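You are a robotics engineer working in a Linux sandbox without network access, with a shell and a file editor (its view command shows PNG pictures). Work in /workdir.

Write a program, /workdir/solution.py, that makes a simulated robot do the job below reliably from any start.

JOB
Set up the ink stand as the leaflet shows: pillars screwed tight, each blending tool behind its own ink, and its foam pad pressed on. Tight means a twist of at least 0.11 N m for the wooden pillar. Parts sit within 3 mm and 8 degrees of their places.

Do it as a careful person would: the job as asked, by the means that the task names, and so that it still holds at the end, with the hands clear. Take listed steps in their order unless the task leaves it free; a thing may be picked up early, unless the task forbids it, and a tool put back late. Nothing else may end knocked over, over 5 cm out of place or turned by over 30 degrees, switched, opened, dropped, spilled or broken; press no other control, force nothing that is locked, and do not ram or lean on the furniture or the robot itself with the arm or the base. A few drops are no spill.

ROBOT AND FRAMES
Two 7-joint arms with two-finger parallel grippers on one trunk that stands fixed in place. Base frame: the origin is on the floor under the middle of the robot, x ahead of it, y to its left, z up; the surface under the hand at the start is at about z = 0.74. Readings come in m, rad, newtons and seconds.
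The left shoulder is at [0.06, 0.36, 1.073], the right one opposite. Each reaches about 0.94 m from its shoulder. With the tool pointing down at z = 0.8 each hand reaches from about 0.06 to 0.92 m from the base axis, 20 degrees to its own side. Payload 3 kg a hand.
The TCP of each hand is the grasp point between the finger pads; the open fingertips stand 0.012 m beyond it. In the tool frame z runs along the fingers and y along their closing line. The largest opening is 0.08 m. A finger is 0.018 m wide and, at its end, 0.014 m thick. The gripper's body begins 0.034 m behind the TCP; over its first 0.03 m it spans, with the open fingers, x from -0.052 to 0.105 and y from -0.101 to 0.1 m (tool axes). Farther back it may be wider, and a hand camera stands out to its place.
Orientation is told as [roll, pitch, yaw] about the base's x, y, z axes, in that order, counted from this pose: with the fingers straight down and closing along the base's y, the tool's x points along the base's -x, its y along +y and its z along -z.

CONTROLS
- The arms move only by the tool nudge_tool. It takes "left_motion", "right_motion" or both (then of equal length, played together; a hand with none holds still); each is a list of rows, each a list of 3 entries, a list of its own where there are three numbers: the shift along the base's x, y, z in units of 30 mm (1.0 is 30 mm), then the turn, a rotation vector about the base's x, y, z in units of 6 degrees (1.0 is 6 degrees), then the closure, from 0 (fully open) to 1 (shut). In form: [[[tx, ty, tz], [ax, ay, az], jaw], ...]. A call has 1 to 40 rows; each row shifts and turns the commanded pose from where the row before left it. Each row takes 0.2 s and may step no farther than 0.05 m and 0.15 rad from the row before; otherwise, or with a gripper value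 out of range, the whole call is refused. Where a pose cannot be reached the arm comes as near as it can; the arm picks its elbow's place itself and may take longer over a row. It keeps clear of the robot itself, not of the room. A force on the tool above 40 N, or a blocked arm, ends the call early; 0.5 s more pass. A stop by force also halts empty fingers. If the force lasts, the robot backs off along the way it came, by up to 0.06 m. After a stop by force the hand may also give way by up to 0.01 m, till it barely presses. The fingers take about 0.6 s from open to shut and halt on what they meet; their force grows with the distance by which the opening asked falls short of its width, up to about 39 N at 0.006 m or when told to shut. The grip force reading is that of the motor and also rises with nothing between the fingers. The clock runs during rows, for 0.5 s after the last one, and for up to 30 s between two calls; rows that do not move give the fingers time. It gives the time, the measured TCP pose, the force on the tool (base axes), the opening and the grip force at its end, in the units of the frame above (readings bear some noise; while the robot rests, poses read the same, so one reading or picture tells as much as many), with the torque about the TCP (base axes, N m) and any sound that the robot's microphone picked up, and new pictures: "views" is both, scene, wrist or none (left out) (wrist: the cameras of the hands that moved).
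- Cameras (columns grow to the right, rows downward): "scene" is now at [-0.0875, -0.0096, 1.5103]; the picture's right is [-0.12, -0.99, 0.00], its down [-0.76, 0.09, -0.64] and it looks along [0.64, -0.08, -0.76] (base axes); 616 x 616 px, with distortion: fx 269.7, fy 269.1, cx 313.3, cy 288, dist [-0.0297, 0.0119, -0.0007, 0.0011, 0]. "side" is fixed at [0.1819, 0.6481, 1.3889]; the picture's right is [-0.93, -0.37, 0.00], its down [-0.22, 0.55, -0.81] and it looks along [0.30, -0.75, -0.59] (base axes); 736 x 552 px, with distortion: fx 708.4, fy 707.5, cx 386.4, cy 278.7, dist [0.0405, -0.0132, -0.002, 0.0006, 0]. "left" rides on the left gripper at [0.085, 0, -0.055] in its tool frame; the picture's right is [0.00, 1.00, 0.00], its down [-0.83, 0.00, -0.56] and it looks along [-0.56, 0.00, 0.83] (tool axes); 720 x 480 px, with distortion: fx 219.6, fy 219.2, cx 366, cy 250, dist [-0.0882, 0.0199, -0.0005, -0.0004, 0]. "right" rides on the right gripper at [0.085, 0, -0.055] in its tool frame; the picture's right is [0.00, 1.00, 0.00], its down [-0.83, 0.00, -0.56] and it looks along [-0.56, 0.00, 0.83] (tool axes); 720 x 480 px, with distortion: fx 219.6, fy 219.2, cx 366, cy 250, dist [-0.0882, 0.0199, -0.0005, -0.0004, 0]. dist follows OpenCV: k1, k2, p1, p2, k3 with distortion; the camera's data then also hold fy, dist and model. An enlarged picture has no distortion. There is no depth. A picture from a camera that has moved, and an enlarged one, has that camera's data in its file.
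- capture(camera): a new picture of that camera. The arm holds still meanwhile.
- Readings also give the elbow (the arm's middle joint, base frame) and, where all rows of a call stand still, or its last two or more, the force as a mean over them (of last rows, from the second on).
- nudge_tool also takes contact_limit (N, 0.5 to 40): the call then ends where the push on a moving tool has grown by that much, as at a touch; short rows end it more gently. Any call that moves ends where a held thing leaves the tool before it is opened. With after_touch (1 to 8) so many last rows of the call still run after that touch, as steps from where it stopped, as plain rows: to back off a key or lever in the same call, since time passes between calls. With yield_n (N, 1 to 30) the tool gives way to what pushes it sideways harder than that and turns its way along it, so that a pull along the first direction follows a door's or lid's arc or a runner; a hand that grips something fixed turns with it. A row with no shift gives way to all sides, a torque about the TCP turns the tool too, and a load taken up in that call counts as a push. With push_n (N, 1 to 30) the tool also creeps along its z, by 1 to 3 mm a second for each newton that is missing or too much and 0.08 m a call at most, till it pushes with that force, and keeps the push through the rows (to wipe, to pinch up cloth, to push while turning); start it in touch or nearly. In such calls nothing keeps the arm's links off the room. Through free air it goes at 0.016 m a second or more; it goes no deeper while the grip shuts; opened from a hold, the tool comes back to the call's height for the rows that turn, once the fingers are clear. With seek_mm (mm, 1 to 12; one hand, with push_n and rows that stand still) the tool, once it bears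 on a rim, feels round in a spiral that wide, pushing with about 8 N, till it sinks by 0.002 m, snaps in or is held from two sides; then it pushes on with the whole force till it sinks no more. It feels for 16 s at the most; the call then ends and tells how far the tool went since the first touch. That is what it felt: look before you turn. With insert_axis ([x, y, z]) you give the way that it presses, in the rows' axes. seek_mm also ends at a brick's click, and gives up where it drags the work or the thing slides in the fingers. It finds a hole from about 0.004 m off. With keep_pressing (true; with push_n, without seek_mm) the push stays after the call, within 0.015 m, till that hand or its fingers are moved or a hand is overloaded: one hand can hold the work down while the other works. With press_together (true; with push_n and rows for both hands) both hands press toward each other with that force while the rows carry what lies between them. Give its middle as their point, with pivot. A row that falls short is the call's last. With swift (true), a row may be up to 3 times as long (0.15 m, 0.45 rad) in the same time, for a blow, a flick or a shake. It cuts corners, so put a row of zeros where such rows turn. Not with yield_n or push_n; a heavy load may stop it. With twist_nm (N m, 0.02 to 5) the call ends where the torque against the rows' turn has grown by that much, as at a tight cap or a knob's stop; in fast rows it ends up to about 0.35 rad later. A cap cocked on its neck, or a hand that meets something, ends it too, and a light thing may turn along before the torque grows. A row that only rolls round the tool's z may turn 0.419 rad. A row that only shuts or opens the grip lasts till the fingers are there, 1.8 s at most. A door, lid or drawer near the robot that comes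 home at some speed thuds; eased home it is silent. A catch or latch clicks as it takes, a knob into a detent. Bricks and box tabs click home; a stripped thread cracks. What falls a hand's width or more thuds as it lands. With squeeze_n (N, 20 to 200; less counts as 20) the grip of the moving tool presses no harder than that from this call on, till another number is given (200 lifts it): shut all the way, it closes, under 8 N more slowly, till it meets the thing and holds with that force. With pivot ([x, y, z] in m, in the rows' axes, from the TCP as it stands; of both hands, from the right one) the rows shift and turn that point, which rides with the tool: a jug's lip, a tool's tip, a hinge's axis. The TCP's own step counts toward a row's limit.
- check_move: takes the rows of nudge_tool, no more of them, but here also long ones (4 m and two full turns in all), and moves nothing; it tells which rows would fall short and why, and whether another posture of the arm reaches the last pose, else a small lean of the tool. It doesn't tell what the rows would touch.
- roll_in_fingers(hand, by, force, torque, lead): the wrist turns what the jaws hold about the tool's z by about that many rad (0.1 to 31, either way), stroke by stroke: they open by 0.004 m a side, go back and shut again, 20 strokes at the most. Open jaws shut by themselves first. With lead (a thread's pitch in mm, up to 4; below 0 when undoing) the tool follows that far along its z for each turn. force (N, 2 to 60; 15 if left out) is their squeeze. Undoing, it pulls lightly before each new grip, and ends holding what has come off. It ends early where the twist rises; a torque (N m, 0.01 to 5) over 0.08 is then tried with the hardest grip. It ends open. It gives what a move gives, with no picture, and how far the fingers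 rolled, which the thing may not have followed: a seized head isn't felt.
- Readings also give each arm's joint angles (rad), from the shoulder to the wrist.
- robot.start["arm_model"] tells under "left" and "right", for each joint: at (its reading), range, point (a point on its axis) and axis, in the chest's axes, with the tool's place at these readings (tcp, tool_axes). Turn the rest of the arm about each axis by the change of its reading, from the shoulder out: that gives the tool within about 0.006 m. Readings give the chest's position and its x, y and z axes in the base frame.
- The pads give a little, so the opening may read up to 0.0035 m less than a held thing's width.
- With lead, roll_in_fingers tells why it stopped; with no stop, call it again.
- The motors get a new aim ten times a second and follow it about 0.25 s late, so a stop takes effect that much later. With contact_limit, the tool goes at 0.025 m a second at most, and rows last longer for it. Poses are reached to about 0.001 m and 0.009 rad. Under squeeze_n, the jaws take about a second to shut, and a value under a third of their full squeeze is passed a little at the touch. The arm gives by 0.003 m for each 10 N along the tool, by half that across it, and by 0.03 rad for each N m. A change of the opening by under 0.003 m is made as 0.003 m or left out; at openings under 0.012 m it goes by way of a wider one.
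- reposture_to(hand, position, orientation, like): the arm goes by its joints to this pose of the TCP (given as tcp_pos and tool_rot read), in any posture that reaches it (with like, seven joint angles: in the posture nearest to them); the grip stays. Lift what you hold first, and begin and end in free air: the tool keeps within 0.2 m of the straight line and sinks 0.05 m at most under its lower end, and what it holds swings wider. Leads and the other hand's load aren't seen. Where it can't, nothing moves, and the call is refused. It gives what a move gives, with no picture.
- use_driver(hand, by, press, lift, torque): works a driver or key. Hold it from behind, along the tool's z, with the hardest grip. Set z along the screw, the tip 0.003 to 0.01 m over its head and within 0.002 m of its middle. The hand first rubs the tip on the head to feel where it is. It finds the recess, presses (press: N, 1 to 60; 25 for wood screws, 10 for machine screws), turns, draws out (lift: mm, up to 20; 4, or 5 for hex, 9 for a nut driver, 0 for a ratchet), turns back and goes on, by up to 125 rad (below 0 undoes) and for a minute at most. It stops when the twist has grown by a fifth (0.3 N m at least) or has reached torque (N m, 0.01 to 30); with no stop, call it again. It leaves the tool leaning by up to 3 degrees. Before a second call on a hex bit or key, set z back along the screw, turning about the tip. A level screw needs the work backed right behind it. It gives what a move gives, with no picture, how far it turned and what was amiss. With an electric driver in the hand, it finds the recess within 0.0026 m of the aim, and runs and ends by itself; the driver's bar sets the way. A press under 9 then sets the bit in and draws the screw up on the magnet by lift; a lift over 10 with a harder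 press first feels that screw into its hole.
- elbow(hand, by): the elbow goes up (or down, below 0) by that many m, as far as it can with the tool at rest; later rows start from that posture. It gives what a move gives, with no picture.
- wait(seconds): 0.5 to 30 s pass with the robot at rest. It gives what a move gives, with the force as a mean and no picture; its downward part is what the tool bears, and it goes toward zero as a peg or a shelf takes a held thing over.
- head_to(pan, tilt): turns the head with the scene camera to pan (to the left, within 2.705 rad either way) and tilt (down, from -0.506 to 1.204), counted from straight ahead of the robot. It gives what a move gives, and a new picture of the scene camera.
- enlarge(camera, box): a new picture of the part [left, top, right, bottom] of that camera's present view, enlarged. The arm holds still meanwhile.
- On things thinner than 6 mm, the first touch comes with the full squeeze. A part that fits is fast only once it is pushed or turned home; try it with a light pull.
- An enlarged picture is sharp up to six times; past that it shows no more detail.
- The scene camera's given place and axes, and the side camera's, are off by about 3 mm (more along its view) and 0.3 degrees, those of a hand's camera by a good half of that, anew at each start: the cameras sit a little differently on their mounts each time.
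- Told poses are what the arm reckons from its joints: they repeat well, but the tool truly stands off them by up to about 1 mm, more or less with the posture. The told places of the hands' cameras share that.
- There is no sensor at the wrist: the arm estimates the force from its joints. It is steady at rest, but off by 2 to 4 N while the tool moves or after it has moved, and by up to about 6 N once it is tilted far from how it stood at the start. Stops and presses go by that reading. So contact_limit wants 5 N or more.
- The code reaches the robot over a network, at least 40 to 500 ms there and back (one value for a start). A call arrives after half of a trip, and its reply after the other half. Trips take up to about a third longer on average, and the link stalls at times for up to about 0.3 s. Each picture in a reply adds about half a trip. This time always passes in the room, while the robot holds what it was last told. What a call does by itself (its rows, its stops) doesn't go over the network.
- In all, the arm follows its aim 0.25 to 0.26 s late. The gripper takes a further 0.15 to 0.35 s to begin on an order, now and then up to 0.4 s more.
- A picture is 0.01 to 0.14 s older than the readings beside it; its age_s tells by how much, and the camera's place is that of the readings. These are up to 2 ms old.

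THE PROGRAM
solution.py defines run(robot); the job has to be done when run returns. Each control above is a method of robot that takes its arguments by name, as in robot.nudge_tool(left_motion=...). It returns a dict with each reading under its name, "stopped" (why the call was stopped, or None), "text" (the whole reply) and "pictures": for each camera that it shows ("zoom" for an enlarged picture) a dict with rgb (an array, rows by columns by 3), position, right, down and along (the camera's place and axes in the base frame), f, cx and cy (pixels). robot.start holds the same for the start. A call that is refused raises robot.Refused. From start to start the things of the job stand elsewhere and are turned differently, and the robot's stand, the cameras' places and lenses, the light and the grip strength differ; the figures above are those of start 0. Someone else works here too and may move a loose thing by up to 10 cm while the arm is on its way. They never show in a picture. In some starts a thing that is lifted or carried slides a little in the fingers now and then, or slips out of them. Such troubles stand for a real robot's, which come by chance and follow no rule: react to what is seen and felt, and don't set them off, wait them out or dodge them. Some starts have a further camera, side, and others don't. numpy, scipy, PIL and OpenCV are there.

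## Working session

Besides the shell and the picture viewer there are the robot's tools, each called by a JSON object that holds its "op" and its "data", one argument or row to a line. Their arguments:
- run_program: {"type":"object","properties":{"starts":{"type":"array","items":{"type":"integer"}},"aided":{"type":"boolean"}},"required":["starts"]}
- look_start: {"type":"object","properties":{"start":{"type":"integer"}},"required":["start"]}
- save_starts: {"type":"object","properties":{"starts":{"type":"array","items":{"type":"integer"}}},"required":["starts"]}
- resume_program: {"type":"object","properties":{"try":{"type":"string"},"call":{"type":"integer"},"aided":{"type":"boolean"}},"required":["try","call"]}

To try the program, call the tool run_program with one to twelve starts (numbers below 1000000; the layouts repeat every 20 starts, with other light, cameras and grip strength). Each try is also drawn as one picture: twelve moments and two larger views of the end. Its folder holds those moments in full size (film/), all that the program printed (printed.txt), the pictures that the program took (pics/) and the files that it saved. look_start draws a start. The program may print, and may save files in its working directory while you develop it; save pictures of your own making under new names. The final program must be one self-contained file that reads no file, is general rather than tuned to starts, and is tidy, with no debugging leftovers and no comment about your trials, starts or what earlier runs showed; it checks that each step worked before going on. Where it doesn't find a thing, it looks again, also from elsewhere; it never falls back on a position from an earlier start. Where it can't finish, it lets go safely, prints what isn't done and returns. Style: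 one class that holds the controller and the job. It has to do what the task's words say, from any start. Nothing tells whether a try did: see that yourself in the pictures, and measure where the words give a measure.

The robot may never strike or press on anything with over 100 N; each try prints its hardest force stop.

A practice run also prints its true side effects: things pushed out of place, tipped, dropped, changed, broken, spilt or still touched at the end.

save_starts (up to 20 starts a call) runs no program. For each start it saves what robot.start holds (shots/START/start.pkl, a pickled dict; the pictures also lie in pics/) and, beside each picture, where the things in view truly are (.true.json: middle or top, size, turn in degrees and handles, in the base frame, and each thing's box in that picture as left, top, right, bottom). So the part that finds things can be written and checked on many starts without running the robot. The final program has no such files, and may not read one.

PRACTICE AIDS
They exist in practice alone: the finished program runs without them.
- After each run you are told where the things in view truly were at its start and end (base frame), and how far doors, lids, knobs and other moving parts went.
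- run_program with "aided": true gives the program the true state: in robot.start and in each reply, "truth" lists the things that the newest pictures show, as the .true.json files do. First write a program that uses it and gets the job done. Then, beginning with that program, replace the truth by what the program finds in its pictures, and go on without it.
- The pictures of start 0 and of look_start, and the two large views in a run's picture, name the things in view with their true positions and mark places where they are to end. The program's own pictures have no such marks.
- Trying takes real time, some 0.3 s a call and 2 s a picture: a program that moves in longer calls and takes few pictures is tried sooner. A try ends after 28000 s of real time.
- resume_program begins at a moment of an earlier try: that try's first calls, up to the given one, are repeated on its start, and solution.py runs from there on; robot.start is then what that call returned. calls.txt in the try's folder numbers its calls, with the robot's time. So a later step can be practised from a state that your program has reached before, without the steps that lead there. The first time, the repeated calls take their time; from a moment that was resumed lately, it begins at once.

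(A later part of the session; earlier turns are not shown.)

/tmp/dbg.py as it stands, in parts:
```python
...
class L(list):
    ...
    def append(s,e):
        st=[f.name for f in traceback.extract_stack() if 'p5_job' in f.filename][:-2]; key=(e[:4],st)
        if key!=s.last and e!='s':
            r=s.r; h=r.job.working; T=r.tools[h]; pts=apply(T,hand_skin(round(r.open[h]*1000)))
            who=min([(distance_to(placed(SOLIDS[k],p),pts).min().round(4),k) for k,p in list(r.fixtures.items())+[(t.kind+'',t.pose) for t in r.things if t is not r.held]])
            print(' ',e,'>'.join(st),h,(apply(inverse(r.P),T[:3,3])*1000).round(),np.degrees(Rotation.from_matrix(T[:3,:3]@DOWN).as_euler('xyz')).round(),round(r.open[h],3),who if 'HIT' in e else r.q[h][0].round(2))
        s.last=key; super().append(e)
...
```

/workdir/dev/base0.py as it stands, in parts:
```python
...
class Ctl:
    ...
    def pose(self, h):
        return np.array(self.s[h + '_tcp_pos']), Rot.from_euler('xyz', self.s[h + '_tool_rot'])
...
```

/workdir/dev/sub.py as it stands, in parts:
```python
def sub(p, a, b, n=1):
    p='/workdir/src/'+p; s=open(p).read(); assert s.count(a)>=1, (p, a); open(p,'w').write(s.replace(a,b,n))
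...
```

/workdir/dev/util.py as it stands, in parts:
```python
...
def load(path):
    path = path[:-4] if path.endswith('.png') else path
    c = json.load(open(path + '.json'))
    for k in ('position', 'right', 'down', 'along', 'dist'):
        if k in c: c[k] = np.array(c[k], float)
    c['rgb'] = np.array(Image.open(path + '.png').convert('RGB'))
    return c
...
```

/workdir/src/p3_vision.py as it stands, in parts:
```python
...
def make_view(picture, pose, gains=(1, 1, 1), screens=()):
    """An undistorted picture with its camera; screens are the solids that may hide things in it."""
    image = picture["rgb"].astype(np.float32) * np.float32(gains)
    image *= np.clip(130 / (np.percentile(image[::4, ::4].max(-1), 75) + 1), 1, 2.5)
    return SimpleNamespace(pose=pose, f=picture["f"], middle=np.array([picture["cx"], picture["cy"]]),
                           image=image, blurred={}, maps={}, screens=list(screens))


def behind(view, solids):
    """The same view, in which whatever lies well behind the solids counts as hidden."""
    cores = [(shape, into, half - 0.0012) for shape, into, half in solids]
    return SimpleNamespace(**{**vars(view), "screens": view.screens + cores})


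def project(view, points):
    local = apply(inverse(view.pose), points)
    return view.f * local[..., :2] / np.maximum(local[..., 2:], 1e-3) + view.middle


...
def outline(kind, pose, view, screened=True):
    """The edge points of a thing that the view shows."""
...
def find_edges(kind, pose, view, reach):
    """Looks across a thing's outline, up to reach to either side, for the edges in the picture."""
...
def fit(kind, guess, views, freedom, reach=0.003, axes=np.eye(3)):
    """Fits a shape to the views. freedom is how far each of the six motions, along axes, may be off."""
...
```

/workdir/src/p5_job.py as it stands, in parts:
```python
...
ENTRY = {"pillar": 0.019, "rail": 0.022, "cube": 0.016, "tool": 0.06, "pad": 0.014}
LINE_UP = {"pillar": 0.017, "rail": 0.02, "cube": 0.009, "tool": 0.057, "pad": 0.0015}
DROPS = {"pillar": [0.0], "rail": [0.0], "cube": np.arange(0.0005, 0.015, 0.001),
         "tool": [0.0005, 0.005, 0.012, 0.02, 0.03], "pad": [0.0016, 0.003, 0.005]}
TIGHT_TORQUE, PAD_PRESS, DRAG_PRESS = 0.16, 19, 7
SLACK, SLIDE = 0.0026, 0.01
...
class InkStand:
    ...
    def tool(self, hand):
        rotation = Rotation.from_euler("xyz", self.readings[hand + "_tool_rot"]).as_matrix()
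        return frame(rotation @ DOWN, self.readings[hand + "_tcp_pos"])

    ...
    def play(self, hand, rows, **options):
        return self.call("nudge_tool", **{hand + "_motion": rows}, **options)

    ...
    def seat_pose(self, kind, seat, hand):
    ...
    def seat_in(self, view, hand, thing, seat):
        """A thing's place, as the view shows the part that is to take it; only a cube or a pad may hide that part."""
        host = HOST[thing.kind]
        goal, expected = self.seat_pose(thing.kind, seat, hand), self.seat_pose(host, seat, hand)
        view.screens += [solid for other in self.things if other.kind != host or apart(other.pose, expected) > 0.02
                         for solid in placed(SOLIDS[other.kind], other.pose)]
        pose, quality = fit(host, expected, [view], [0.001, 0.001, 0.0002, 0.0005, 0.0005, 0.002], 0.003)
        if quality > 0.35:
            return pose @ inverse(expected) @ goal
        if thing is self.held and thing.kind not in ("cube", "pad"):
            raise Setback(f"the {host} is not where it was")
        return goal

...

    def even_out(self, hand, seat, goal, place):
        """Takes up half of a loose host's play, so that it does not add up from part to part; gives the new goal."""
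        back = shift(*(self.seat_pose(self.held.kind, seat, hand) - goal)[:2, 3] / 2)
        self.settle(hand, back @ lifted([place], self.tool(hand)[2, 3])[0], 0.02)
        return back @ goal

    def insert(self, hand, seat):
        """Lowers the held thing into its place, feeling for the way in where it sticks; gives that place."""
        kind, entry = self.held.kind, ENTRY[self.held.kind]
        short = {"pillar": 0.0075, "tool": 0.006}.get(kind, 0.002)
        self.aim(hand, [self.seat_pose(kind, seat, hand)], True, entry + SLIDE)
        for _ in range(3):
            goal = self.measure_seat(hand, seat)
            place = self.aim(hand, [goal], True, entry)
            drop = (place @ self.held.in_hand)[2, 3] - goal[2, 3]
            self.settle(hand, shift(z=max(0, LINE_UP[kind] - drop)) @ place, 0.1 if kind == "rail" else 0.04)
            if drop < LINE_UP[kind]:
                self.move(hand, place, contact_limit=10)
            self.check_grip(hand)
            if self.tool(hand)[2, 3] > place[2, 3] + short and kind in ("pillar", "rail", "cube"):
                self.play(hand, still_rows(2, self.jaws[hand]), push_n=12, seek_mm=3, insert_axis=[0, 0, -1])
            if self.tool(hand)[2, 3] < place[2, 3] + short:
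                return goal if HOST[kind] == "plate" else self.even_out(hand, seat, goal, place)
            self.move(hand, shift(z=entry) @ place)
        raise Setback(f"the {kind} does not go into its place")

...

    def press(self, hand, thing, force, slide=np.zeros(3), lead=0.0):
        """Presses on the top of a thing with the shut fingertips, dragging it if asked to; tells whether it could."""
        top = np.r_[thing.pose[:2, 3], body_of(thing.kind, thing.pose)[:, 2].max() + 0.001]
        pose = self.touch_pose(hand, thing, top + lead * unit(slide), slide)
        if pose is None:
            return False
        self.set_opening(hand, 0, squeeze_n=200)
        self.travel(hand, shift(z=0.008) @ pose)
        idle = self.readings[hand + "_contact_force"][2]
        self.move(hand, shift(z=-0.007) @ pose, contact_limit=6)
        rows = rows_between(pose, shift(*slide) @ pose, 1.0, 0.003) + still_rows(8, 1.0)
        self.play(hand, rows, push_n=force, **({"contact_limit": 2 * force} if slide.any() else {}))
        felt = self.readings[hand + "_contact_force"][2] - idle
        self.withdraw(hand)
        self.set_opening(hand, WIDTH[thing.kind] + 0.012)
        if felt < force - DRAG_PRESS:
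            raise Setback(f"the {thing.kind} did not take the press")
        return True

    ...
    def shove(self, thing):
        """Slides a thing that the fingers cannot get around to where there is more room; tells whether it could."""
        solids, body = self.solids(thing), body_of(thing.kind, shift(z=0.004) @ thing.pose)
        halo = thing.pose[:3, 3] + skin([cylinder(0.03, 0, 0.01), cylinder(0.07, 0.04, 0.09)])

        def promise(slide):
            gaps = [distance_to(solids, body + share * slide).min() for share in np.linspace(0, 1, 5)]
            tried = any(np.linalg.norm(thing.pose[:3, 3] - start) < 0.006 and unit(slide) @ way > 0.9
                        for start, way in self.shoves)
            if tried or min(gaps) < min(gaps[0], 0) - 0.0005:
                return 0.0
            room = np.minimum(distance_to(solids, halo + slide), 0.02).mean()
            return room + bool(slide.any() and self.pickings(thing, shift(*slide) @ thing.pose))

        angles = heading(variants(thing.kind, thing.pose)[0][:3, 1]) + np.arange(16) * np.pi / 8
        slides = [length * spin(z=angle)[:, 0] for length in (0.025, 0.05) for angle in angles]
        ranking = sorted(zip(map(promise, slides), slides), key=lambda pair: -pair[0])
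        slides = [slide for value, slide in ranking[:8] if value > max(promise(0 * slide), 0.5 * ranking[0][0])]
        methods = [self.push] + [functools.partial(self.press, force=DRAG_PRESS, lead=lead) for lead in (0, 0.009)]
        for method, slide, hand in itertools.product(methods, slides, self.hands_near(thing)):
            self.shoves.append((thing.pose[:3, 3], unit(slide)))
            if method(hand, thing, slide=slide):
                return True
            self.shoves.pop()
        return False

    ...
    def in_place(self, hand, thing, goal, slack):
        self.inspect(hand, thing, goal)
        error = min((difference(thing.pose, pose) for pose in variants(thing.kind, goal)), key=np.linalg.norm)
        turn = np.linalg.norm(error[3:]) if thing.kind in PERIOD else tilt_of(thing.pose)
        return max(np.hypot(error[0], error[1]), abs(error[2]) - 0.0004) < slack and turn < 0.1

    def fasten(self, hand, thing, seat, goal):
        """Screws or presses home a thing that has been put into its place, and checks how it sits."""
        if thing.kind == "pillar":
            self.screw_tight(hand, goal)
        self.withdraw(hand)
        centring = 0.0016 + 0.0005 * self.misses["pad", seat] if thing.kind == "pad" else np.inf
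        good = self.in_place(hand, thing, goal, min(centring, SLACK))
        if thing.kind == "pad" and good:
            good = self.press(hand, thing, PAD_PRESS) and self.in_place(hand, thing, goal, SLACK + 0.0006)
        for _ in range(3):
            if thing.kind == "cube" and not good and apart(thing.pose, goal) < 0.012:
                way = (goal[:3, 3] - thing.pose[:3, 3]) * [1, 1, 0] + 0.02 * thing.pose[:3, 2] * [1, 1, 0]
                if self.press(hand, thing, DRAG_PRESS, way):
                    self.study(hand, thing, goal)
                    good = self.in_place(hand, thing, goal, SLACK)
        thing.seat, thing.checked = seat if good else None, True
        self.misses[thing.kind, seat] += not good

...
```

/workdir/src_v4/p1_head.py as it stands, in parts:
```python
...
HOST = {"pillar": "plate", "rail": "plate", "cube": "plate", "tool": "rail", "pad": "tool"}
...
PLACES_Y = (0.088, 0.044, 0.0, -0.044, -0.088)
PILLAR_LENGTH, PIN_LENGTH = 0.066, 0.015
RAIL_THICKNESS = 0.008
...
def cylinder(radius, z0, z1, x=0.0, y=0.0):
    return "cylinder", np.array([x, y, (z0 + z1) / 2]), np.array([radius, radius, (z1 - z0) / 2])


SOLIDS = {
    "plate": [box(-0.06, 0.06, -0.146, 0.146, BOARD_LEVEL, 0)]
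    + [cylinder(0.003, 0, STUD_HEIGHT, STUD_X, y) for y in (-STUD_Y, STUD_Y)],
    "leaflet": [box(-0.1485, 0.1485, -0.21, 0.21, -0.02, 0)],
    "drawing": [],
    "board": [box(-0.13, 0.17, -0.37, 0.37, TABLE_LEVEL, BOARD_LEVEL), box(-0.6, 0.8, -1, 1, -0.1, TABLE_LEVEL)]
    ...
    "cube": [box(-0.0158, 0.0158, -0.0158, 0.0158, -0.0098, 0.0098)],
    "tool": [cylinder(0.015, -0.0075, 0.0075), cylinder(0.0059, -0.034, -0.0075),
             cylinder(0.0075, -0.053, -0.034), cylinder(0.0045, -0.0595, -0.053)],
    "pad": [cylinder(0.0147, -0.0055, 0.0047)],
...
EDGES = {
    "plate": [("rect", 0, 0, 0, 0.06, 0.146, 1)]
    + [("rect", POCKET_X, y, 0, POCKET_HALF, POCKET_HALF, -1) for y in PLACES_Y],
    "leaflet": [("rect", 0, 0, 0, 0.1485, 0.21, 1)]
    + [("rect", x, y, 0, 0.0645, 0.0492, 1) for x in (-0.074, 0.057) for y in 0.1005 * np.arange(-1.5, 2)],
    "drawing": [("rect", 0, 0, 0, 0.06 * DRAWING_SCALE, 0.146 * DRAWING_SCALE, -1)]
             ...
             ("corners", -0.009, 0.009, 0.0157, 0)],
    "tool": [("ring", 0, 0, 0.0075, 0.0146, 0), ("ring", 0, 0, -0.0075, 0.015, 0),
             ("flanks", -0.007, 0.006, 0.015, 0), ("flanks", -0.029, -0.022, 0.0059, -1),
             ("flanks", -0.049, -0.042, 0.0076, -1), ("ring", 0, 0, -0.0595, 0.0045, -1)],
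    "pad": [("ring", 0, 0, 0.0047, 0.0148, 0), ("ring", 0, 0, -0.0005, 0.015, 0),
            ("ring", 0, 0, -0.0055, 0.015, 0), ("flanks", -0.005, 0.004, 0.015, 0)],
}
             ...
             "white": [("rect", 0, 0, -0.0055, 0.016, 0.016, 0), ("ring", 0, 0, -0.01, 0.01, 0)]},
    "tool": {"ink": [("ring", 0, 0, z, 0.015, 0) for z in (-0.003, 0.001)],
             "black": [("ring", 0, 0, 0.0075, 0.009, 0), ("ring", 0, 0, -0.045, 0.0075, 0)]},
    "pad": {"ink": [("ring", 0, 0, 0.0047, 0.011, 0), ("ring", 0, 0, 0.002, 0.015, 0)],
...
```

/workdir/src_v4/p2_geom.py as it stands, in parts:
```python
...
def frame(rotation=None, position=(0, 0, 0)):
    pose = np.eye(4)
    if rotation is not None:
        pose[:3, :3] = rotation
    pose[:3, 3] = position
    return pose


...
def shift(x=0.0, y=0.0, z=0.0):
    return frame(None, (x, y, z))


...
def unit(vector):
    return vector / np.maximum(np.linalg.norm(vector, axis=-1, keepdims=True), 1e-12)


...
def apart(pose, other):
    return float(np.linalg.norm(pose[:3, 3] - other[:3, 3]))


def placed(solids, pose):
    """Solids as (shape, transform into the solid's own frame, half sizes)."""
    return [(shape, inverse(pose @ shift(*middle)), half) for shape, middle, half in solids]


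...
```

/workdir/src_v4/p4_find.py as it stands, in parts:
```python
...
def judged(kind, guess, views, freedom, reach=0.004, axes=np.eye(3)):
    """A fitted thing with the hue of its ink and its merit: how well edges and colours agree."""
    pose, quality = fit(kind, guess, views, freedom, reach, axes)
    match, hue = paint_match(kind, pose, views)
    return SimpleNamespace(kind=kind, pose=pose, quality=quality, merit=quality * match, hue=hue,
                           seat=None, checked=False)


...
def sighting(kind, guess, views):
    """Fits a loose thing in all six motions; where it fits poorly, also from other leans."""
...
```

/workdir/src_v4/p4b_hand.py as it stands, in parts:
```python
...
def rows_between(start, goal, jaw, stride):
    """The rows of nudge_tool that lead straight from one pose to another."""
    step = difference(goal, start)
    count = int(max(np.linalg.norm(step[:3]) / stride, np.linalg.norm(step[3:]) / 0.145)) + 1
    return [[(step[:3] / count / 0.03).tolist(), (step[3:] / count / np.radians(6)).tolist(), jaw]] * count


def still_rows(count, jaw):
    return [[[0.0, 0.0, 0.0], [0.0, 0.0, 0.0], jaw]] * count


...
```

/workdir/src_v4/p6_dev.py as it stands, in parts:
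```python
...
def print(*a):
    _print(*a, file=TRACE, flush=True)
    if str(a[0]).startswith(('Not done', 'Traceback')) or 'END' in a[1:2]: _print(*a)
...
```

```bash
cd /workdir; cat > dev/t_model.py <<'E'
"""Loads the close views of tools and pads with their true poses."""
import sys, glob, re, pickle, json, numpy as np, os
from PIL import Image
from collections import defaultdict
exec(''.join(open(f).read() for f in sorted(glob.glob('/workdir/src/p[1-5]*.py'))))
np.set_printoptions(precision=2, suppress=True, linewidth=200, sign='+')
def cases(globs, kinds=('tool', 'pad')):
    for d in sorted(sum((glob.glob('/workdir/runs/' + g) for g in globs), [])):
        L = pickle.load(open(d + '/log.pkl', 'rb'))[0]
        pics = dict(zip(sorted(L), sorted(glob.glob(d + '/pics/*zoom.png'), key=lambda f: int(f.split('/')[-1].split('_')[0]))))
        for l in open(d + '/trace.txt'):
            m = re.match(r'\[(\d+) .*\] (inspect|held) (\w+) .*\| (\w+) err .* t(\d+)', l)
            if not m or m[3] not in kinds or int(m[5]) > 1: continue
            n, how, kind, name = int(m[1]), m[2], m[3], m[4]; g = L[n]
            def true(kind):
                c = np.array(g['truth'][name + {'tool': ' blending tool', 'pad': ' foam pad'}[kind]]['centre'], float)
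                c[2] = {('tool', .824): .8497, ('tool', .793): .8193, ('pad', .863): .8627, ('pad', .755): .7554}.get((kind, c[2]), c[2] + .026 * (kind == 'tool'))
                return shift(*c)
            pic = dict(rgb=np.array(Image.open(pics[n]).convert('RGB')), f=g['f'], cx=g['middle'][0], cy=g['middle'][1])
            v = make_view(pic, g['pose'], g['gains'], g['screens'])
            def others(kind, p): return [s for k, q in list(g['fixtures'].items()) + [(t['kind'], t['pose']) for t in g['things'] if not (t['kind'] == kind and apart(t['pose'], p) < .02)] for s in placed(SOLIDS[k], q)]
            yield SimpleNamespace(run=d[-11:], n=n, how=how, kind=kind, name=name, g=g, view=v, true=true, others=others, file=pics[n], line=l)
if __name__ == '__main__':
    R = defaultdict(list)
    for c in cases(sys.argv[1:]):
        p = c.true(c.kind); v = c.view if c.how == 'held' else behind(c.view, c.others(c.kind, p))
        if c.how == 'held' and c.kind == 'pad':
            T = frame(c.g['tool'][:3, :3], p[:3, 3]); p = T @ np.diag([1, float(re.search(r'open (\S+)', c.line)[1]) / .03, 1, 1]) @ inverse(T) @ p
        f = find_edges(c.kind, p, v, 0.002)
        if not f: continue
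        rad = unit((f.points - p[:3, 3]) * [1, 1, 0]); away = unit((p[:3, 3] - v.pose[:3, 3]) * [1, 1, 0])
        for k in set(f.index):
            for sec, lo, hi in (('near', -1.1, -.7), ('side', -.35, .35), ('far', .7, 1.1)):
                s = (f.index == k) & (rad @ away > lo) & (rad @ away < hi)
                if s.sum() >= 2: R[c.kind, c.how, k, sec].append([1e3 * np.median(f.offset[s]), f.trust[s].mean(), (f.direction[s] * rad[s]).sum(1).mean(), f.direction[s, 2].mean()])
    for key in sorted(R):
        a = np.array(R[key]); q = np.percentile(a[:, 0], [25, 50, 75])
        print(*key, EDGES[key[0]][key[2]], 'n', len(a), 'offset', q, 'trust %.2f dr %+.2f dz %+.2f' % tuple(a[:, 1:].mean(0)))
E
OMP_NUM_THREADS=1 python dev/t_model.py '027_*' '028_*'; python - <<'E'
import sys; sys.path.insert(0,'/workdir/dev')
from t_model import *
ims=[]
seen=set()
for c in cases(['027_start57']):
    if c.name!='red' : continue
    p=c.true(c.kind); v=c.view if c.how=='held' else behind(c.view,c.others(c.kind,p))
    o=outline(c.kind,p,v); m=project(v,p[:3,3]); r=v.f*.026/apart(v.pose,p); s=250/r
    im=cv2.warpAffine(np.clip(v.image*1.3,0,255).astype(np.uint8),np.array([[s,0,250-s*m[0]],[0,s,250-s*m[1]]]),(500,500),flags=cv2.INTER_CUBIC)
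    for q in o.pixels: cv2.circle(im,tuple(int(x) for x in (q-m)*s+250),1,(0,255,0),-1)
    ims.append(im)
ims=ims[:6]
Image.fromarray(np.vstack([np.hstack(ims[:3]),np.hstack(ims[3:])])).save('/tmp/mod.png')
E
```

```text
pad held 0 far ('ring', 0, 0, 0.0047, 0.0148, 0) n 46 offset [-0.19 +0.32 +0.6 ] trust 1.00 dr +0.63 dz +0.84
pad held 0 near ('ring', 0, 0, 0.0047, 0.0148, 0) n 46 offset [-0.04 +0.35 +0.51] trust 0.81 dr +0.73 dz -0.65
pad held 0 side ('ring', 0, 0, 0.0047, 0.0148, 0) n 26 offset [+0.02 +0.35 +0.68] trust 1.00 dr +0.97 dz +0.18
pad held 1 near ('ring', 0, 0, -0.0005, 0.015, 0) n 46 offset [-0.67 -0.44 -0.04] trust 1.00 dr +0.75 dz -0.61
pad held 1 side ('ring', 0, 0, -0.0005, 0.015, 0) n 8 offset [+0.19 +0.29 +0.62] trust 1.00 dr +0.99 dz +0.11
pad held 2 near ('ring', 0, 0, -0.0055, 0.015, 0) n 46 offset [-0.45 -0.23 +0.16] trust 1.00 dr +0.77 dz -0.58
pad held 2 side ('ring', 0, 0, -0.0055, 0.015, 0) n 28 offset [-0.16 +0.2  +0.48] trust 1.00 dr +0.99 dz +0.08
pad held 3 side ('flanks', -0.005, 0.004, 0.015, 0) n 18 offset [-0.04 +0.2  +0.39] trust 1.00 dr +0.99 dz -0.00
pad inspect 0 far ('ring', 0, 0, 0.0047, 0.0148, 0) n 145 offset [-0.09 +0.14 +0.35] trust 1.00 dr +0.75 dz +0.69
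pad inspect 0 near ('ring', 0, 0, 0.0047, 0.0148, 0) n 145 offset [-0.07 +0.14 +0.28] trust 0.99 dr +0.85 dz -0.53
pad inspect 0 side ('ring', 0, 0, 0.0047, 0.0148, 0) n 145 offset [-0.01 +0.04 +0.13] trust 1.00 dr +0.98 dz +0.14
pad inspect 1 near ('ring', 0, 0, -0.0005, 0.015, 0) n 145 offset [-0.66 -0.48 -0.24] trust 1.00 dr +0.86 dz -0.51
pad inspect 1 side ('ring', 0, 0, -0.0005, 0.015, 0) n 145 offset [-0.13 -0.05 +0.04] trust 1.00 dr +1.00 dz +0.03
pad inspect 2 near ('ring', 0, 0, -0.0055, 0.015, 0) n 145 offset [-0.46 -0.24 -0.04] trust 0.99 dr +0.87 dz -0.49
pad inspect 2 side ('ring', 0, 0, -0.0055, 0.015, 0) n 145 offset [-0.45 -0.29 -0.2 ] trust 1.00 dr +1.00 dz +0.03
pad inspect 3 side ('flanks', -0.005, 0.004, 0.015, 0) n 145 offset [-0.34 -0.25 -0.17] trust 1.00 dr +1.01 dz +0.00
tool held 0 far ('ring', 0, 0, 0.0075, 0.0146, 0) n 45 offset [-0.22 +0.19 +0.3 ] trust 1.00 dr +0.60 dz +0.93
tool held 0 near ('ring', 0, 0, 0.0075, 0.0146, 0) n 45 offset [+0.16 +0.34 +0.6 ] trust 1.00 dr +0.71 dz -0.75
tool held 0 side ('ring', 0, 0, 0.0075, 0.0146, 0) n 24 offset [+0.34 +0.51 +0.76] trust 1.00 dr +0.94 dz +0.16
tool held 1 near ('ring', 0, 0, -0.0075, 0.015, 0) n 45 offset [-0.53 -0.28 -0.03] trust 1.00 dr +0.78 dz -0.64
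tool held 1 side ('ring', 0, 0, -0.0075, 0.015, 0) n 44 offset [-0.27 -0.12 +0.27] trust 1.00 dr +1.00 dz -0.07
tool held 2 side ('flanks', -0.007, 0.006, 0.015, 0) n 10 offset [+0.12 +0.34 +0.49] trust 1.00 dr +1.00 dz -0.00
tool held 3 side ('flanks', -0.029, -0.022, 0.0059, -1) n 45 offset [-0.12 -0.05 +0.02] trust 1.00 dr +1.00 dz -0.00
tool held 4 side ('flanks', -0.049, -0.042, 0.0076, -1) n 45 offset [-0.31 -0.27 -0.2 ] trust 1.00 dr +1.00 dz -0.00
tool held 5 near ('ring', 0, 0, -0.0595, 0.0045, -1) n 45 offset [-1.3  -1.07 -0.87] trust 1.00 dr +0.87 dz -0.49
tool inspect 0 far ('ring', 0, 0, 0.0075, 0.0146, 0) n 93 offset [-0.07 +0.19 +0.32] trust 1.00 dr +0.74 dz +0.70
tool inspect 0 near ('ring', 0, 0, 0.0075, 0.0146, 0) n 93 offset [-0.16 -0.04 +0.05] trust 1.00 dr +0.84 dz -0.54
tool inspect 0 side ('ring', 0, 0, 0.0075, 0.0146, 0) n 93 offset [+0.   +0.06 +0.13] trust 1.00 dr +0.98 dz +0.13
tool inspect 1 near ('ring', 0, 0, -0.0075, 0.015, 0) n 88 offset [-0.66 -0.54 -0.21] trust 1.00 dr +0.88 dz -0.48
tool inspect 1 side ('ring', 0, 0, -0.0075, 0.015, 0) n 89 offset [-0.33 -0.25 -0.14] trust 1.00 dr +1.00 dz -0.00
tool inspect 2 side ('flanks', -0.007, 0.006, 0.015, 0) n 93 offset [-0.49 -0.34 -0.25] trust 1.00 dr +1.01 dz +0.00
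tool inspect 4 side ('flanks', -0.049, -0.042, 0.0076, -1) n 1 offset [+0.03 +0.03 +0.03] trust 0.00 dr +1.00 dz -0.00
tool inspect 5 near ('ring', 0, 0, -0.0595, 0.0045, -1) n 21 offset [-0.21 +0.24 +0.45] trust 0.39 dr +0.92 dz -0.43
```

View /tmp/mod.png

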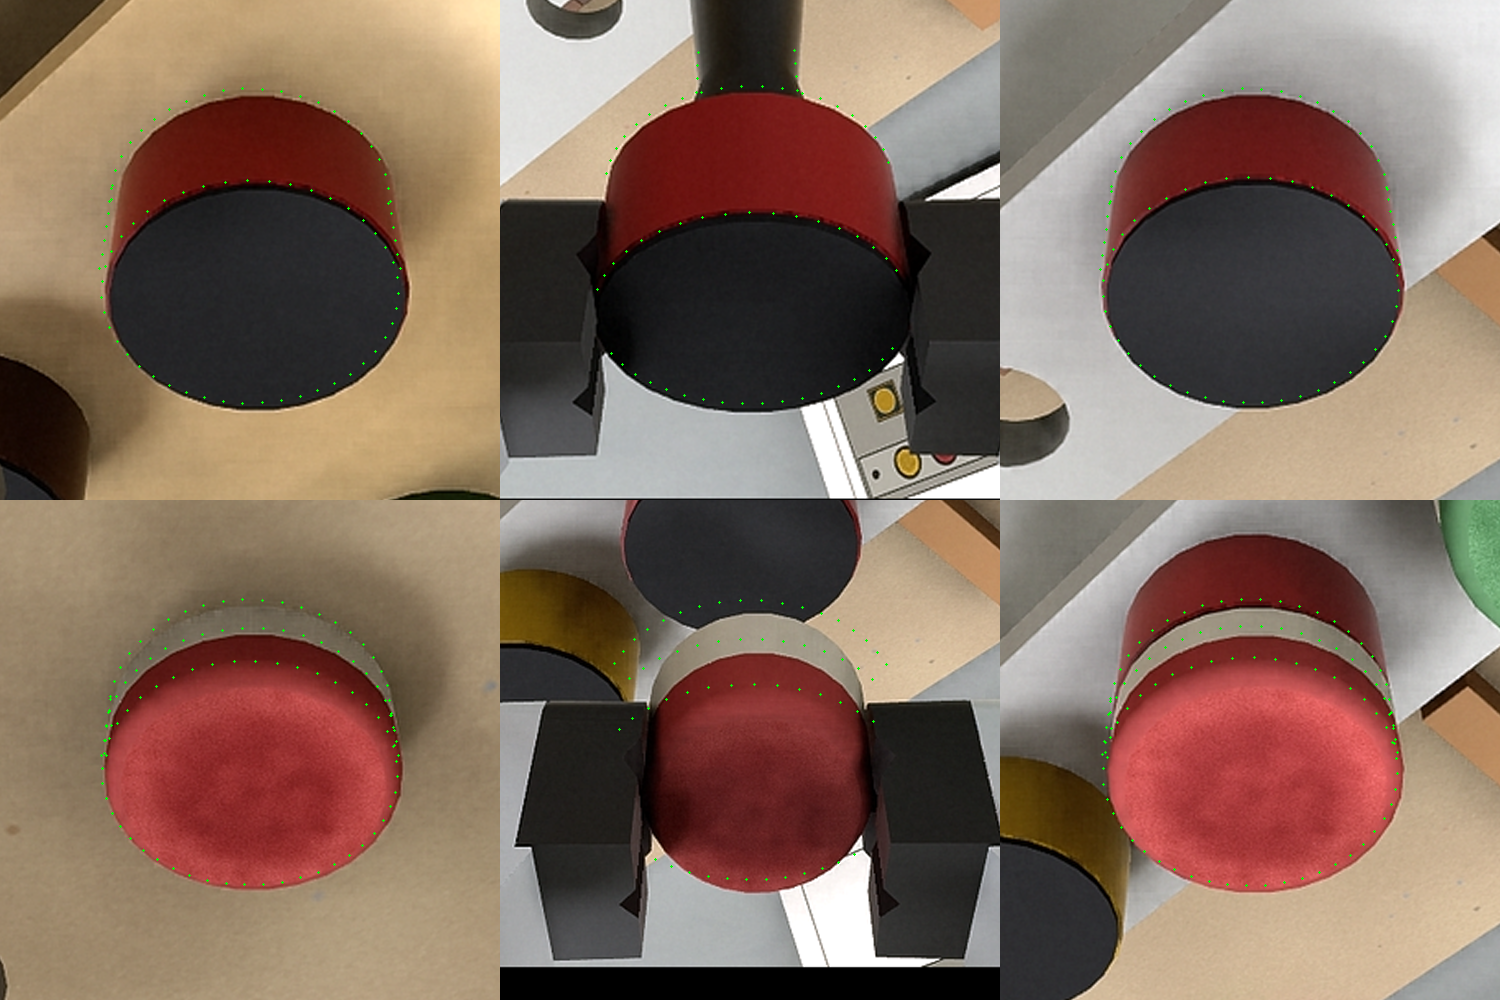

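```bash
cd /workdir && cat > dev/t_model2.py <<'E'
"""Scores edge models of tool and pad on the logged close views."""
import sys; sys.path.insert(0, '/workdir/dev')
from t_model import *
C = list(cases(['027_*', '028_*']))
def score(label, dz):
    R = defaultdict(list)
    for c in C:
        p = c.true(c.kind); T = c.g['tool']; away = unit(-T[:2, 0]); A = np.array([[*away, 0], [-away[1], away[0], 0], [0, 0, 1]])
        add = lambda key, e, t, q: R[key].append(np.r_[1e3 * A @ (e[:3, 3] - t[:3, 3]), q])
        sol = c.others(c.kind, p); high = p[2, 3] > .84
        lev = [0.001, 0.001, 0.0002, 0.0005, 0.0005, 0.002]
        if c.how == 'inspect':
            v = behind(c.view, sol)
            if c.kind == 'tool': s = sighting('tool', p, [v]); add('tool look ' + ('rail' if high else 'rack'), s.pose, p, s.quality)
            else:
                z = .8625 + dz if high else .7555
                s = judged('pad', shift(*p[:2, 3], z), [v], [0.004, 0.004, 0.0003] + [0.002] * 3, 0.003); add('pad look ' + ('tool' if high else 'board'), s.pose, p, s.quality)
                if high:
                    t = c.true('tool'); w = behind(c.view, c.others('tool', t)); w.screens += placed(SOLIDS['pad'], s.pose)
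                    e, q = fit('tool', shift(*t[:2, 3], .8495 + dz), [w], lev); add('tool under pad', e, t, q); add('pad-tool', s.pose - e, p - t, q)
        else:
            soft = c.kind == 'pad'; F = frame(T[:3, :3], p[:3, 3])
            g = F @ np.diag([1, float(re.search(r'open (\S+)', c.line)[1]) / .03 if soft else 1, 1, 1]) @ inverse(F) @ p
            e, q = fit(c.kind, g, [c.view], ([0.0004, 0.0004, 0.002] if soft else [0.002, 0.0005, 0.004]) + [.015, .01, .015], .003, T[:3, :3]); add(c.kind + ' held', e, p, q)
            if not soft: add('tool held tip', e @ shift(z=-.05), p @ shift(z=-.05), q)
            if soft and apart(c.true('tool'), p) < .06:
                t = c.true('tool'); w = behind(c.view, []); w.screens = w.screens + placed(SOLIDS['pad'], p)
                e, q = fit('tool', shift(*t[:2, 3], .8495 + dz), [w], lev); add('tool host', e, t, q)
    print('==', label)
    for k in sorted(R): a = np.array(R[k]); print(f'{k:16s} n {len(a):3d} mean', a.mean(0), 'sd', a.std(0)[:3], 'max %.1f' % np.linalg.norm(a[:, :2], axis=1).max())
exec(open(sys.argv[1]).read())
E
cat > /tmp/try.py <<'E'
score('old', 0)
EDGES['tool'] = [("ring", 0, 0, 0.0075, 0.0147, 0), ("ring", 0, 0, -0.0074, 0.0147, 0), ("flanks", -0.007, 0.006, 0.0147, 0), ("flanks", -0.029, -0.022, 0.0059, -1), ("flanks", -0.049, -0.042, 0.0073, -1), ("ring", 0, 0, -0.0585, 0.004, -1)]
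EDGES['pad'] = [("ring", 0, 0, 0.0047, 0.0149, 0), ("ring", 0, 0, 0, 0.0149, 0), ("ring", 0, 0, -0.0055, 0.0147, 0), ("flanks", -0.005, 0.004, 0.0148, 0)]
score('new', 0.0004)
E
OMP_NUM_THREADS=1 python dev/t_model2.py /tmp/try.py
```

```text
== old
pad held         n  46 mean [-0.01 +0.01 +0.   +0.08] sd [+0.06 +0.03 +0.33] max 0.3
pad look tool    n 145 mean [-0.05 +0.04 -0.2  +0.05] sd [+0.38 +0.36 +0.01] max 2.0
pad-tool         n 145 mean [-0.07 +0.02 -0.   +0.04] sd [+0.41 +0.31 +0.01] max 2.2
tool held        n  45 mean [+0.01 +0.01 -0.09 +0.09] sd [+0.25 +0.04 +0.55] max 0.7
tool held tip    n  45 mean [+0.01 +0.01 -0.09 +0.09] sd [+0.24 +0.09 +0.55] max 0.7
tool host        n  46 mean [+0.02 +0.06 -0.2  +0.08] sd [+0.13 +0.25 +0.01] max 1.5
tool look rail   n  93 mean [-0.04 -0.02 -0.01 +0.05] sd [+0.44 +0.47 +0.44] max 2.4
tool under pad   n 145 mean [+0.02 +0.02 -0.2  +0.04] sd [+0.11 +0.18 +0.  ] max 1.5
== new
pad held         n  46 mean [-0.   +0.   -0.04 +0.08] sd [+0.06 +0.02 +0.33] max 0.4
pad look tool    n 145 mean [-0.03 +0.04 +0.2  +0.05] sd [+0.45 +0.37 +0.01] max 2.5
pad-tool         n 145 mean [-0.03 +0.04 -0.   +0.01] sd [+0.44 +0.36 +0.01] max 2.7
tool held        n  45 mean [-0.05 +0.   -0.01 +0.09] sd [+0.23 +0.04 +0.58] max 0.7
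tool held tip    n  45 mean [-0.05 +0.   -0.01 +0.09] sd [+0.24 +0.05 +0.58] max 0.7
tool host        n  46 mean [+0.01 -0.   +0.2  +0.02] sd [+0.06 +0.02 +0.  ] max 0.2
tool look rail   n  93 mean [-0.06 -0.   -0.03 +0.06] sd [+0.33 +0.51 +0.22] max 3.7
tool under pad   n 145 mean [+0.   +0.   +0.2  +0.01] sd [+0.05 +0.04 +0.  ] max 0.5
```

```bash
cd /workdir && sed -i 's/def true(kind):/def true(kind, g=g, name=name):/; s/def others(kind, p):/def others(kind, p, g=g):/' dev/t_model.py && OMP_NUM_THREADS=1 python dev/t_model2.py /tmp/try.py
```

```text
Still running in the background as job /tmp/bash_jobs.1000/4bdb6ff4b5d3 (pid 13994).
```

```bash
cat /tmp/bash_jobs.1000/4bdb6ff4b5d3/stdout /tmp/bash_jobs.1000/4bdb6ff4b5d3/stderr; free -m; ps aux --sort=-rss | head -5 | cut -c1-200
```

```text
               total        used        free      shared  buff/cache   available
Mem:            3984        2944        1136          13          57        1040
Swap:              0           0           0
USER       PID %CPU %MEM    VSZ   RSS TTY      STAT START   TIME COMMAND
root         1  0.4  0.3  66132 14260 ?        S<Ll  2026   6:36 /process_api --firecracker-init --addr 0.0.0.0:2024 --max-ws-buffer-size 32768 --block-local-connections --log-vsock-port 5002 --contro
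agent    14138  0.0  0.1   7112  4232 ?        R    11:08   0:00 ps aux --sort=-rss
agent    14140  0.0  0.0   7696  3388 ?        S    11:08   0:00 cut -c1-200
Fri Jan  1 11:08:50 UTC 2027
```

```bash
cd /workdir && free -m | head -2 && sed -i "s/^C = list(cases.*//; s/for c in C:/for c in cases(['027_*', '028_*']):/" dev/t_model2.py && OMP_NUM_THREADS=1 timeout 400 python dev/t_model2.py /tmp/try.py
```

```text
               total        used        free      shared  buff/cache   available
Mem:            3984         296        3782          13          59        3688
== old
pad held         n  46 mean [-0.01 +0.16 +0.36 +0.8 ] sd [+0.13 +0.23 +0.58] max 0.7
pad look board   n  53 mean [+0.34 +0.3  +0.   +0.9 ] sd [+0.35 +0.27 +0.05] max 1.0
pad look tool    n  92 mean [+0.55 +0.3  -0.25 +0.92] sd [+0.38 +0.41 +0.07] max 1.5
pad-tool         n  92 mean [+0.03 -0.02 -0.05 +0.74] sd [+0.42 +0.39 +0.07] max 1.3
tool held        n  45 mean [+0.87 +0.22 -0.45 +0.92] sd [+0.35 +0.34 +0.43] max 1.7
tool held tip    n  45 mean [+0.9  +0.21 -0.45 +0.92] sd [+0.35 +0.39 +0.43] max 1.7
tool host        n  46 mean [+0.57 +0.25 -0.79 +0.82] sd [+0.45 +0.38 +3.83] max 1.5
tool look rack   n  48 mean [+0.85 +0.21 -0.67 +0.98] sd [+0.27 +0.3  +0.33] max 1.4
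tool look rail   n  45 mean [+0.95 +0.15 -0.85 +0.97] sd [+0.41 +0.44 +0.37] max 1.9
tool under pad   n  92 mean [+0.52 +0.31 -0.2  +0.74] sd [+0.36 +0.42 +0.01] max 1.6
== new
pad held         n  46 mean [-0.07 +0.12 +0.15 +0.79] sd [+0.1  +0.2  +0.59] max 0.7
pad look board   n  53 mean [-0.09 +0.31 +0.07 +0.94] sd [+0.35 +0.27 +0.07] max 1.3
pad look tool    n  92 mean [-0.08 +0.32 +0.17 +0.95] sd [+0.37 +0.4  +0.07] max 1.5
pad-tool         n  92 mean [-0.16 +0.22 -0.03 +0.06] sd [+0.37 +0.38 +0.07] max 1.5
tool held        n  45 mean [-0.58 +0.15 +0.25 +0.93] sd [+0.39 +0.26 +0.46] max 1.4
tool held tip    n  45 mean [-0.43 +0.23 +0.25 +0.93] sd [+0.36 +0.35 +0.46] max 1.2
tool host        n  46 mean [-0.11 +0.24 -0.39 +0.87] sd [+0.46 +0.32 +3.83] max 1.3
tool look rack   n  48 mean [+0.83 +0.23 -0.73 +0.99] sd [+0.42 +0.3  +0.45] max 1.8
tool look rail   n  45 mean [+1.09 +0.18 -1.08 +0.99] sd [+0.45 +0.44 +0.39] max 2.2
tool under pad   n  92 mean [+0.08 +0.1  +0.2  +0.06] sd [+0.16 +0.2  +0.  ] max 1.0
```

```bash
cd /workdir && cat > /tmp/try.py <<'E'
SOLIDS['tool'] = [cylinder(0.0148, -0.0075, 0.0075), cylinder(0.0059, -0.034, -0.0075), cylinder(0.0074, -0.053, -0.034), cylinder(0.004, -0.059, -0.053)]
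EDGES['pad'] = [("ring", 0, 0, 0.0047, 0.0149, 0), ("ring", 0, 0, 0, 0.0149, 0), ("ring", 0, 0, -0.0055, 0.0147, 0), ("flanks", -0.005, 0.004, 0.0148, 0)]
for r0, r1 in ((0.0147, 0.0147), (0.0146, 0.0147), (0.0146, 0.0148)):
    EDGES['tool'] = [("ring", 0, 0, 0.0075, r0, 0), ("ring", 0, 0, -0.0075, r1, 0), ("flanks", -0.007, 0.006, r1, 0), ("flanks", -0.029, -0.022, 0.0059, -1), ("flanks", -0.049, -0.042, 0.0074, -1), ("ring", 0, 0, -0.059, 0.004, -1)]
    score(str((r0, r1)), 0.0004)
E
OMP_NUM_THREADS=1 timeout 400 python dev/t_model2.py /tmp/try.py | grep -v "pad look\|pad held"
```

```text
== (0.0147, 0.0147)
pad-tool         n  92 mean [-0.06 +0.04 -0.04 +0.77] sd [+0.39 +0.39 +0.06] max 1.0
tool held        n  45 mean [+0.14 +0.18 -0.15 +0.93] sd [+0.34 +0.33 +0.41] max 0.9
tool held tip    n  45 mean [+0.29 +0.21 -0.15 +0.93] sd [+0.33 +0.4  +0.41] max 1.1
tool host        n  46 mean [-0.01 +0.22 -0.39 +0.84] sd [+0.45 +0.37 +3.83] max 1.6
tool look rack   n  48 mean [+0.29 +0.21 -0.18 +0.97] sd [+0.45 +0.29 +0.55] max 1.6
tool look rail   n  45 mean [+0.34 +0.15 -0.28 +0.97] sd [+0.51 +0.44 +0.54] max 1.8
tool under pad   n  92 mean [-0.02 +0.28 +0.21 +0.77] sd [+0.37 +0.41 +0.01] max 1.2
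== (0.0146, 0.0147)
pad-tool         n  92 mean [-0.05 +0.04 -0.04 +0.76] sd [+0.4  +0.39 +0.06] max 1.0
tool held        n  45 mean [+0.05 +0.19 -0.01 +0.93] sd [+0.35 +0.33 +0.42] max 0.9
tool held tip    n  45 mean [+0.15 +0.22 -0.01 +0.93] sd [+0.33 +0.41 +0.42] max 1.1
tool host        n  46 mean [-0.03 +0.23 -0.38 +0.85] sd [+0.43 +0.38 +3.83] max 1.7
tool look rack   n  48 mean [+0.05 +0.21 +0.14 +0.98] sd [+0.29 +0.3  +0.41] max 0.8
tool look rail   n  45 mean [+0.07 +0.15 +0.08 +0.98] sd [+0.4  +0.43 +0.4 ] max 1.1
tool under pad   n  92 mean [-0.02 +0.28 +0.21 +0.76] sd [+0.37 +0.42 +0.01] max 1.2
== (0.0146, 0.0148)
pad-tool         n  92 mean [-0.18 +0.02 -0.04 +0.79] sd [+0.4  +0.4  +0.06] max 1.1
tool held        n  45 mean [+0.28 +0.2  -0.12 +0.93] sd [+0.35 +0.33 +0.42] max 1.1
tool held tip    n  45 mean [+0.32 +0.22 -0.12 +0.93] sd [+0.34 +0.41 +0.42] max 1.2
tool host        n  46 mean [+0.12 +0.23 -0.39 +0.85] sd [+0.4  +0.38 +3.83] max 1.5
tool look rack   n  48 mean [+0.35 +0.21 -0.16 +0.98] sd [+0.3  +0.3  +0.39] max 1.0
tool look rail   n  45 mean [+0.37 +0.14 -0.24 +0.98] sd [+0.42 +0.43 +0.39] max 1.3
tool under pad   n  92 mean [+0.1  +0.3  +0.21 +0.79] sd [+0.37 +0.43 +0.01] max 1.3
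```

```bash
cd /workdir && PYTHONPATH=dev python - <<'E'
from sub import *
h='p1_head.py'; f='p5_job.py'
sub(h,'PILLAR_LENGTH, PIN_LENGTH = 0.066, 0.015','PILLAR_LENGTH, PIN_LENGTH = 0.0664, 0.015')
sub(h,'''    "tool": [cylinder(0.015, -0.0075, 0.0075), cylinder(0.0059, -0.034, -0.0075),
             cylinder(0.0075, -0.053, -0.034), cylinder(0.0045, -0.0595, -0.053)],''','''    "tool": [cylinder(0.0148, -0.0075, 0.0075), cylinder(0.0059, -0.034, -0.0075),
             cylinder(0.0074, -0.053, -0.034), cylinder(0.004, -0.059, -0.053)],''')
sub(h,'''("ring", 0, 0, -0.0075, 0.015, 0),
             ("flanks", -0.007, 0.006, 0.015, 0), ("flanks", -0.029, -0.022, 0.0059, -1),
             ("flanks", -0.049, -0.042, 0.0076, -1), ("ring", 0, 0, -0.0595, 0.0045, -1)],
    "pad": [("ring", 0, 0, 0.0047, 0.0148, 0), ("ring", 0, 0, -0.0005, 0.015, 0),
            ("ring", 0, 0, -0.0055, 0.015, 0), ("flanks", -0.005, 0.004, 0.015, 0)],''','''("ring", 0, 0, -0.0075, 0.0147, 0),
             ("flanks", -0.007, 0.006, 0.0147, 0), ("flanks", -0.029, -0.022, 0.0059, -1),
             ("flanks", -0.049, -0.042, 0.0074, -1), ("ring", 0, 0, -0.059, 0.004, -1)],
    "pad": [("ring", 0, 0, 0.0047, 0.0149, 0), ("ring", 0, 0, 0, 0.0149, 0),
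            ("ring", 0, 0, -0.0055, 0.0147, 0), ("flanks", -0.005, 0.004, 0.0148, 0)],''')
sub(h,'''    "tool": {"ink": [("ring", 0, 0, z, 0.015, 0) for z in (-0.003, 0.001)],
             "black": [("ring", 0, 0, 0.0075, 0.009, 0), ("ring", 0, 0, -0.045, 0.0075, 0)]},''','''    "tool": {"ink": [("ring", 0, 0, z, 0.0148, 0) for z in (-0.003, 0.001)],
             "black": [("ring", 0, 0, 0.0075, 0.009, 0), ("ring", 0, 0, -0.045, 0.0074, 0)]},''')
s=open('/workdir/src/'+f).read(); a=s.index('    def even_out'); b=s.index('    def insert'); open('/workdir/src/'+f,'w').write(s[:a]+s[b:])
sub(f,'return goal if HOST[kind] == "plate" else self.even_out(hand, seat, goal, place)','return goal')
sub(f,'"tool": 0.057, "pad": 0.0015}','"tool": 0.057, "pad": 0.0011}')
sub(f,'"pad": [0.0016, 0.003, 0.005]}','"pad": [0.0012, 0.003, 0.005]}')
sub(f,'''    def press(self, hand, thing, force, slide=np.zeros(3), lead=0.0):
        """Presses on the top of a thing with the shut fingertips, dragging it if asked to; tells whether it could."""''','''    def press(self, hand, thing, slide, force=DRAG_PRESS, lead=0.0):
        """Presses on the top of a thing with the shut fingertips, then drags it; tells whether it could."""''')
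sub(f,'''        rows = rows_between(pose, shift(*slide) @ pose, 1.0, 0.003) + still_rows(8, 1.0)
        self.play(hand, rows, push_n=force, **({"contact_limit": 2 * force} if slide.any() else {}))
        felt = self.readings[hand + "_contact_force"][2] - idle
''','''        self.play(hand, still_rows(8, 1.0), push_n=force)
        felt = self.readings[hand + "_contact_force"][2] - idle
        rows = rows_between(shift(*(self.tool(hand) - pose)[:2, 3]), shift(*slide), 1.0, 0.003)
        self.play(hand, rows + still_rows(5, 1.0), push_n=DRAG_PRESS, contact_limit=2 * DRAG_PRESS)
''')
sub(f,'''        methods = [self.push] + [functools.partial(self.press, force=DRAG_PRESS, lead=lead) for lead in (0, 0.009)]''','''        methods = self.push, self.press, functools.partial(self.press, lead=0.009)''')
sub(f,'if method(hand, thing, slide=slide):','if method(hand, thing, slide):')
sub(f,'if self.press(hand, thing, DRAG_PRESS, way):','if self.press(hand, thing, way):')
sub(f,'''    def fasten(self, hand, thing, seat, goal):
''','''    def press_on(self, hand, pad, on_tool, middle):
        """Presses a pad onto its tool and slides the two to the middle of their play; tells whether they sit well."""
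        goal = shift(*(pad.pose - on_tool)[:2, 3] / 2) @ middle
        for slack in (0.0012, 0.0016, SLACK):
            if not self.press(hand, pad, (goal - pad.pose)[:3, 3] * [1, 1, 0], PAD_PRESS):
                return False
            if self.in_place(hand, pad, goal, slack):
                return True
        return False

    def fasten(self, hand, thing, seat, goal):
''')
sub(f,'centring = 0.0016 + 0.0005 * self.misses','centring = 0.0013 + 0.0004 * self.misses')
sub(f,'''            good = self.press(hand, thing, PAD_PRESS) and self.in_place(hand, thing, goal, SLACK + 0.0006)
''','''            good = self.press_on(hand, thing, goal, self.seat_pose("pad", seat, hand))
''')
E
grep -n "push_n" dev/mock.py; python dev/build.py state=027_start57:292
```

```text
30:    def nudge_tool(s,left_motion=None,right_motion=None,push_n=0,contact_limit=None,**k):
31:        h='left' if left_motion else 'right'; rows=left_motion or right_motion; assert len(rows)<=40; s.force=push_n
54:                if push_n and gap<.012: near.pose=shift(*step[:2])@near.pose
55:            if not contact_limit and not push_n and np.abs(step).max()>0:
['/workdir/src/p1_head.py', '/workdir/src/p2_geom.py', '/workdir/src/p3_vision.py', '/workdir/src/p4_find.py', '/workdir/src/p4b_hand.py', '/workdir/src/p5_job.py'] 1838 lines
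```

{"op": "resume_program", "data": {
  "try": "027_start57",
  "call": 292,
  "aided": true
}}

```text
start 57: the program ran to its end; ended at 1133 s after 281 calls; force stops 0; side effects: none; picture: runs/039_start57/film.png
truly, at the start (base frame, m): five hole rail middle [0.705, -0.03, 0.764], turned -90.0 degrees; brown ink cube middle [0.432, -0.001, 0.756], turned 28.0 degrees; brown blending tool middle [0.64, 0.225, 0.793], turned -90.0 degrees; brown foam pad middle [0.555, 0.24, 0.755], turned -90.0 degrees; blue ink cube middle [0.646, -0.388, 0.76], turned -102.0 degrees; blue blending tool middle [0.7, 0.2, 0.793], turned -90.0 degrees; blue foam pad middle [0.485, 0.27, 0.755], turned -90.0 degrees; green ink cube middle [0.435, -0.247, 0.756], turned 0.0 degrees; green blending tool middle [0.7, 0.25, 0.793], turned -90.0 degrees; green foam pad middle [0.555, 0.3, 0.755], turned -90.0 degrees; red ink cube middle [0.513, -0.385, 0.76], turned -40.0 degrees; red blending tool middle [0.64, 0.275, 0.793], turned -90.0 degrees; red foam pad middle [0.485, 0.21, 0.755], turned -90.0 degrees; yellow ink cube middle [0.612, -0.258, 0.76], turned -60.0 degrees; yellow blending tool middle [0.7, 0.3, 0.793], turned -90.0 degrees; yellow foam pad middle [0.555, 0.18, 0.755], turned -90.0 degrees
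truly, at the end (base frame, m): five hole rail middle [0.605, -0.031, 0.838], turned -90.0 degrees; brown ink cube middle [0.543, 0.058, 0.771], turned 0.0 degrees; brown blending tool middle [0.605, 0.057, 0.824], turned -90.0 degrees; brown foam pad middle [0.606, 0.057, 0.863], turned -134.0 degrees; blue ink cube middle [0.543, 0.014, 0.771], turned -91.0 degrees; blue blending tool middle [0.604, 0.013, 0.824], turned -90.0 degrees; blue foam pad middle [0.605, 0.014, 0.863], turned -90.0 degrees; green ink cube middle [0.543, -0.03, 0.771], turned 180.0 degrees; green blending tool middle [0.605, -0.031, 0.824], turned -90.0 degrees; green foam pad middle [0.606, -0.03, 0.863], turned -104.0 degrees; red ink cube middle [0.542, -0.074, 0.771], turned -90.0 degrees; red blending tool middle [0.606, -0.075, 0.824], turned -90.0 degrees; red foam pad middle [0.605, -0.075, 0.863], turned -90.0 degrees; yellow ink cube middle [0.543, -0.118, 0.771], turned -90.0 degrees; yellow blending tool middle [0.606, -0.119, 0.824], turned -90.0 degrees; yellow foam pad middle [0.605, -0.119, 0.863], turned -135.0 degrees
[572 1132s cpu40] END []
[573 1132s cpu40] END true errors {'rail': [1.3], 'cube': [0.3, 0.3, 0.3, 1.0, 0.3], 'tool': [1.2, 1.5, 1.2, 1.5, 1.5], 'pad': [1.5, 0.2, 1.0, 1.2, 1.2]}
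```

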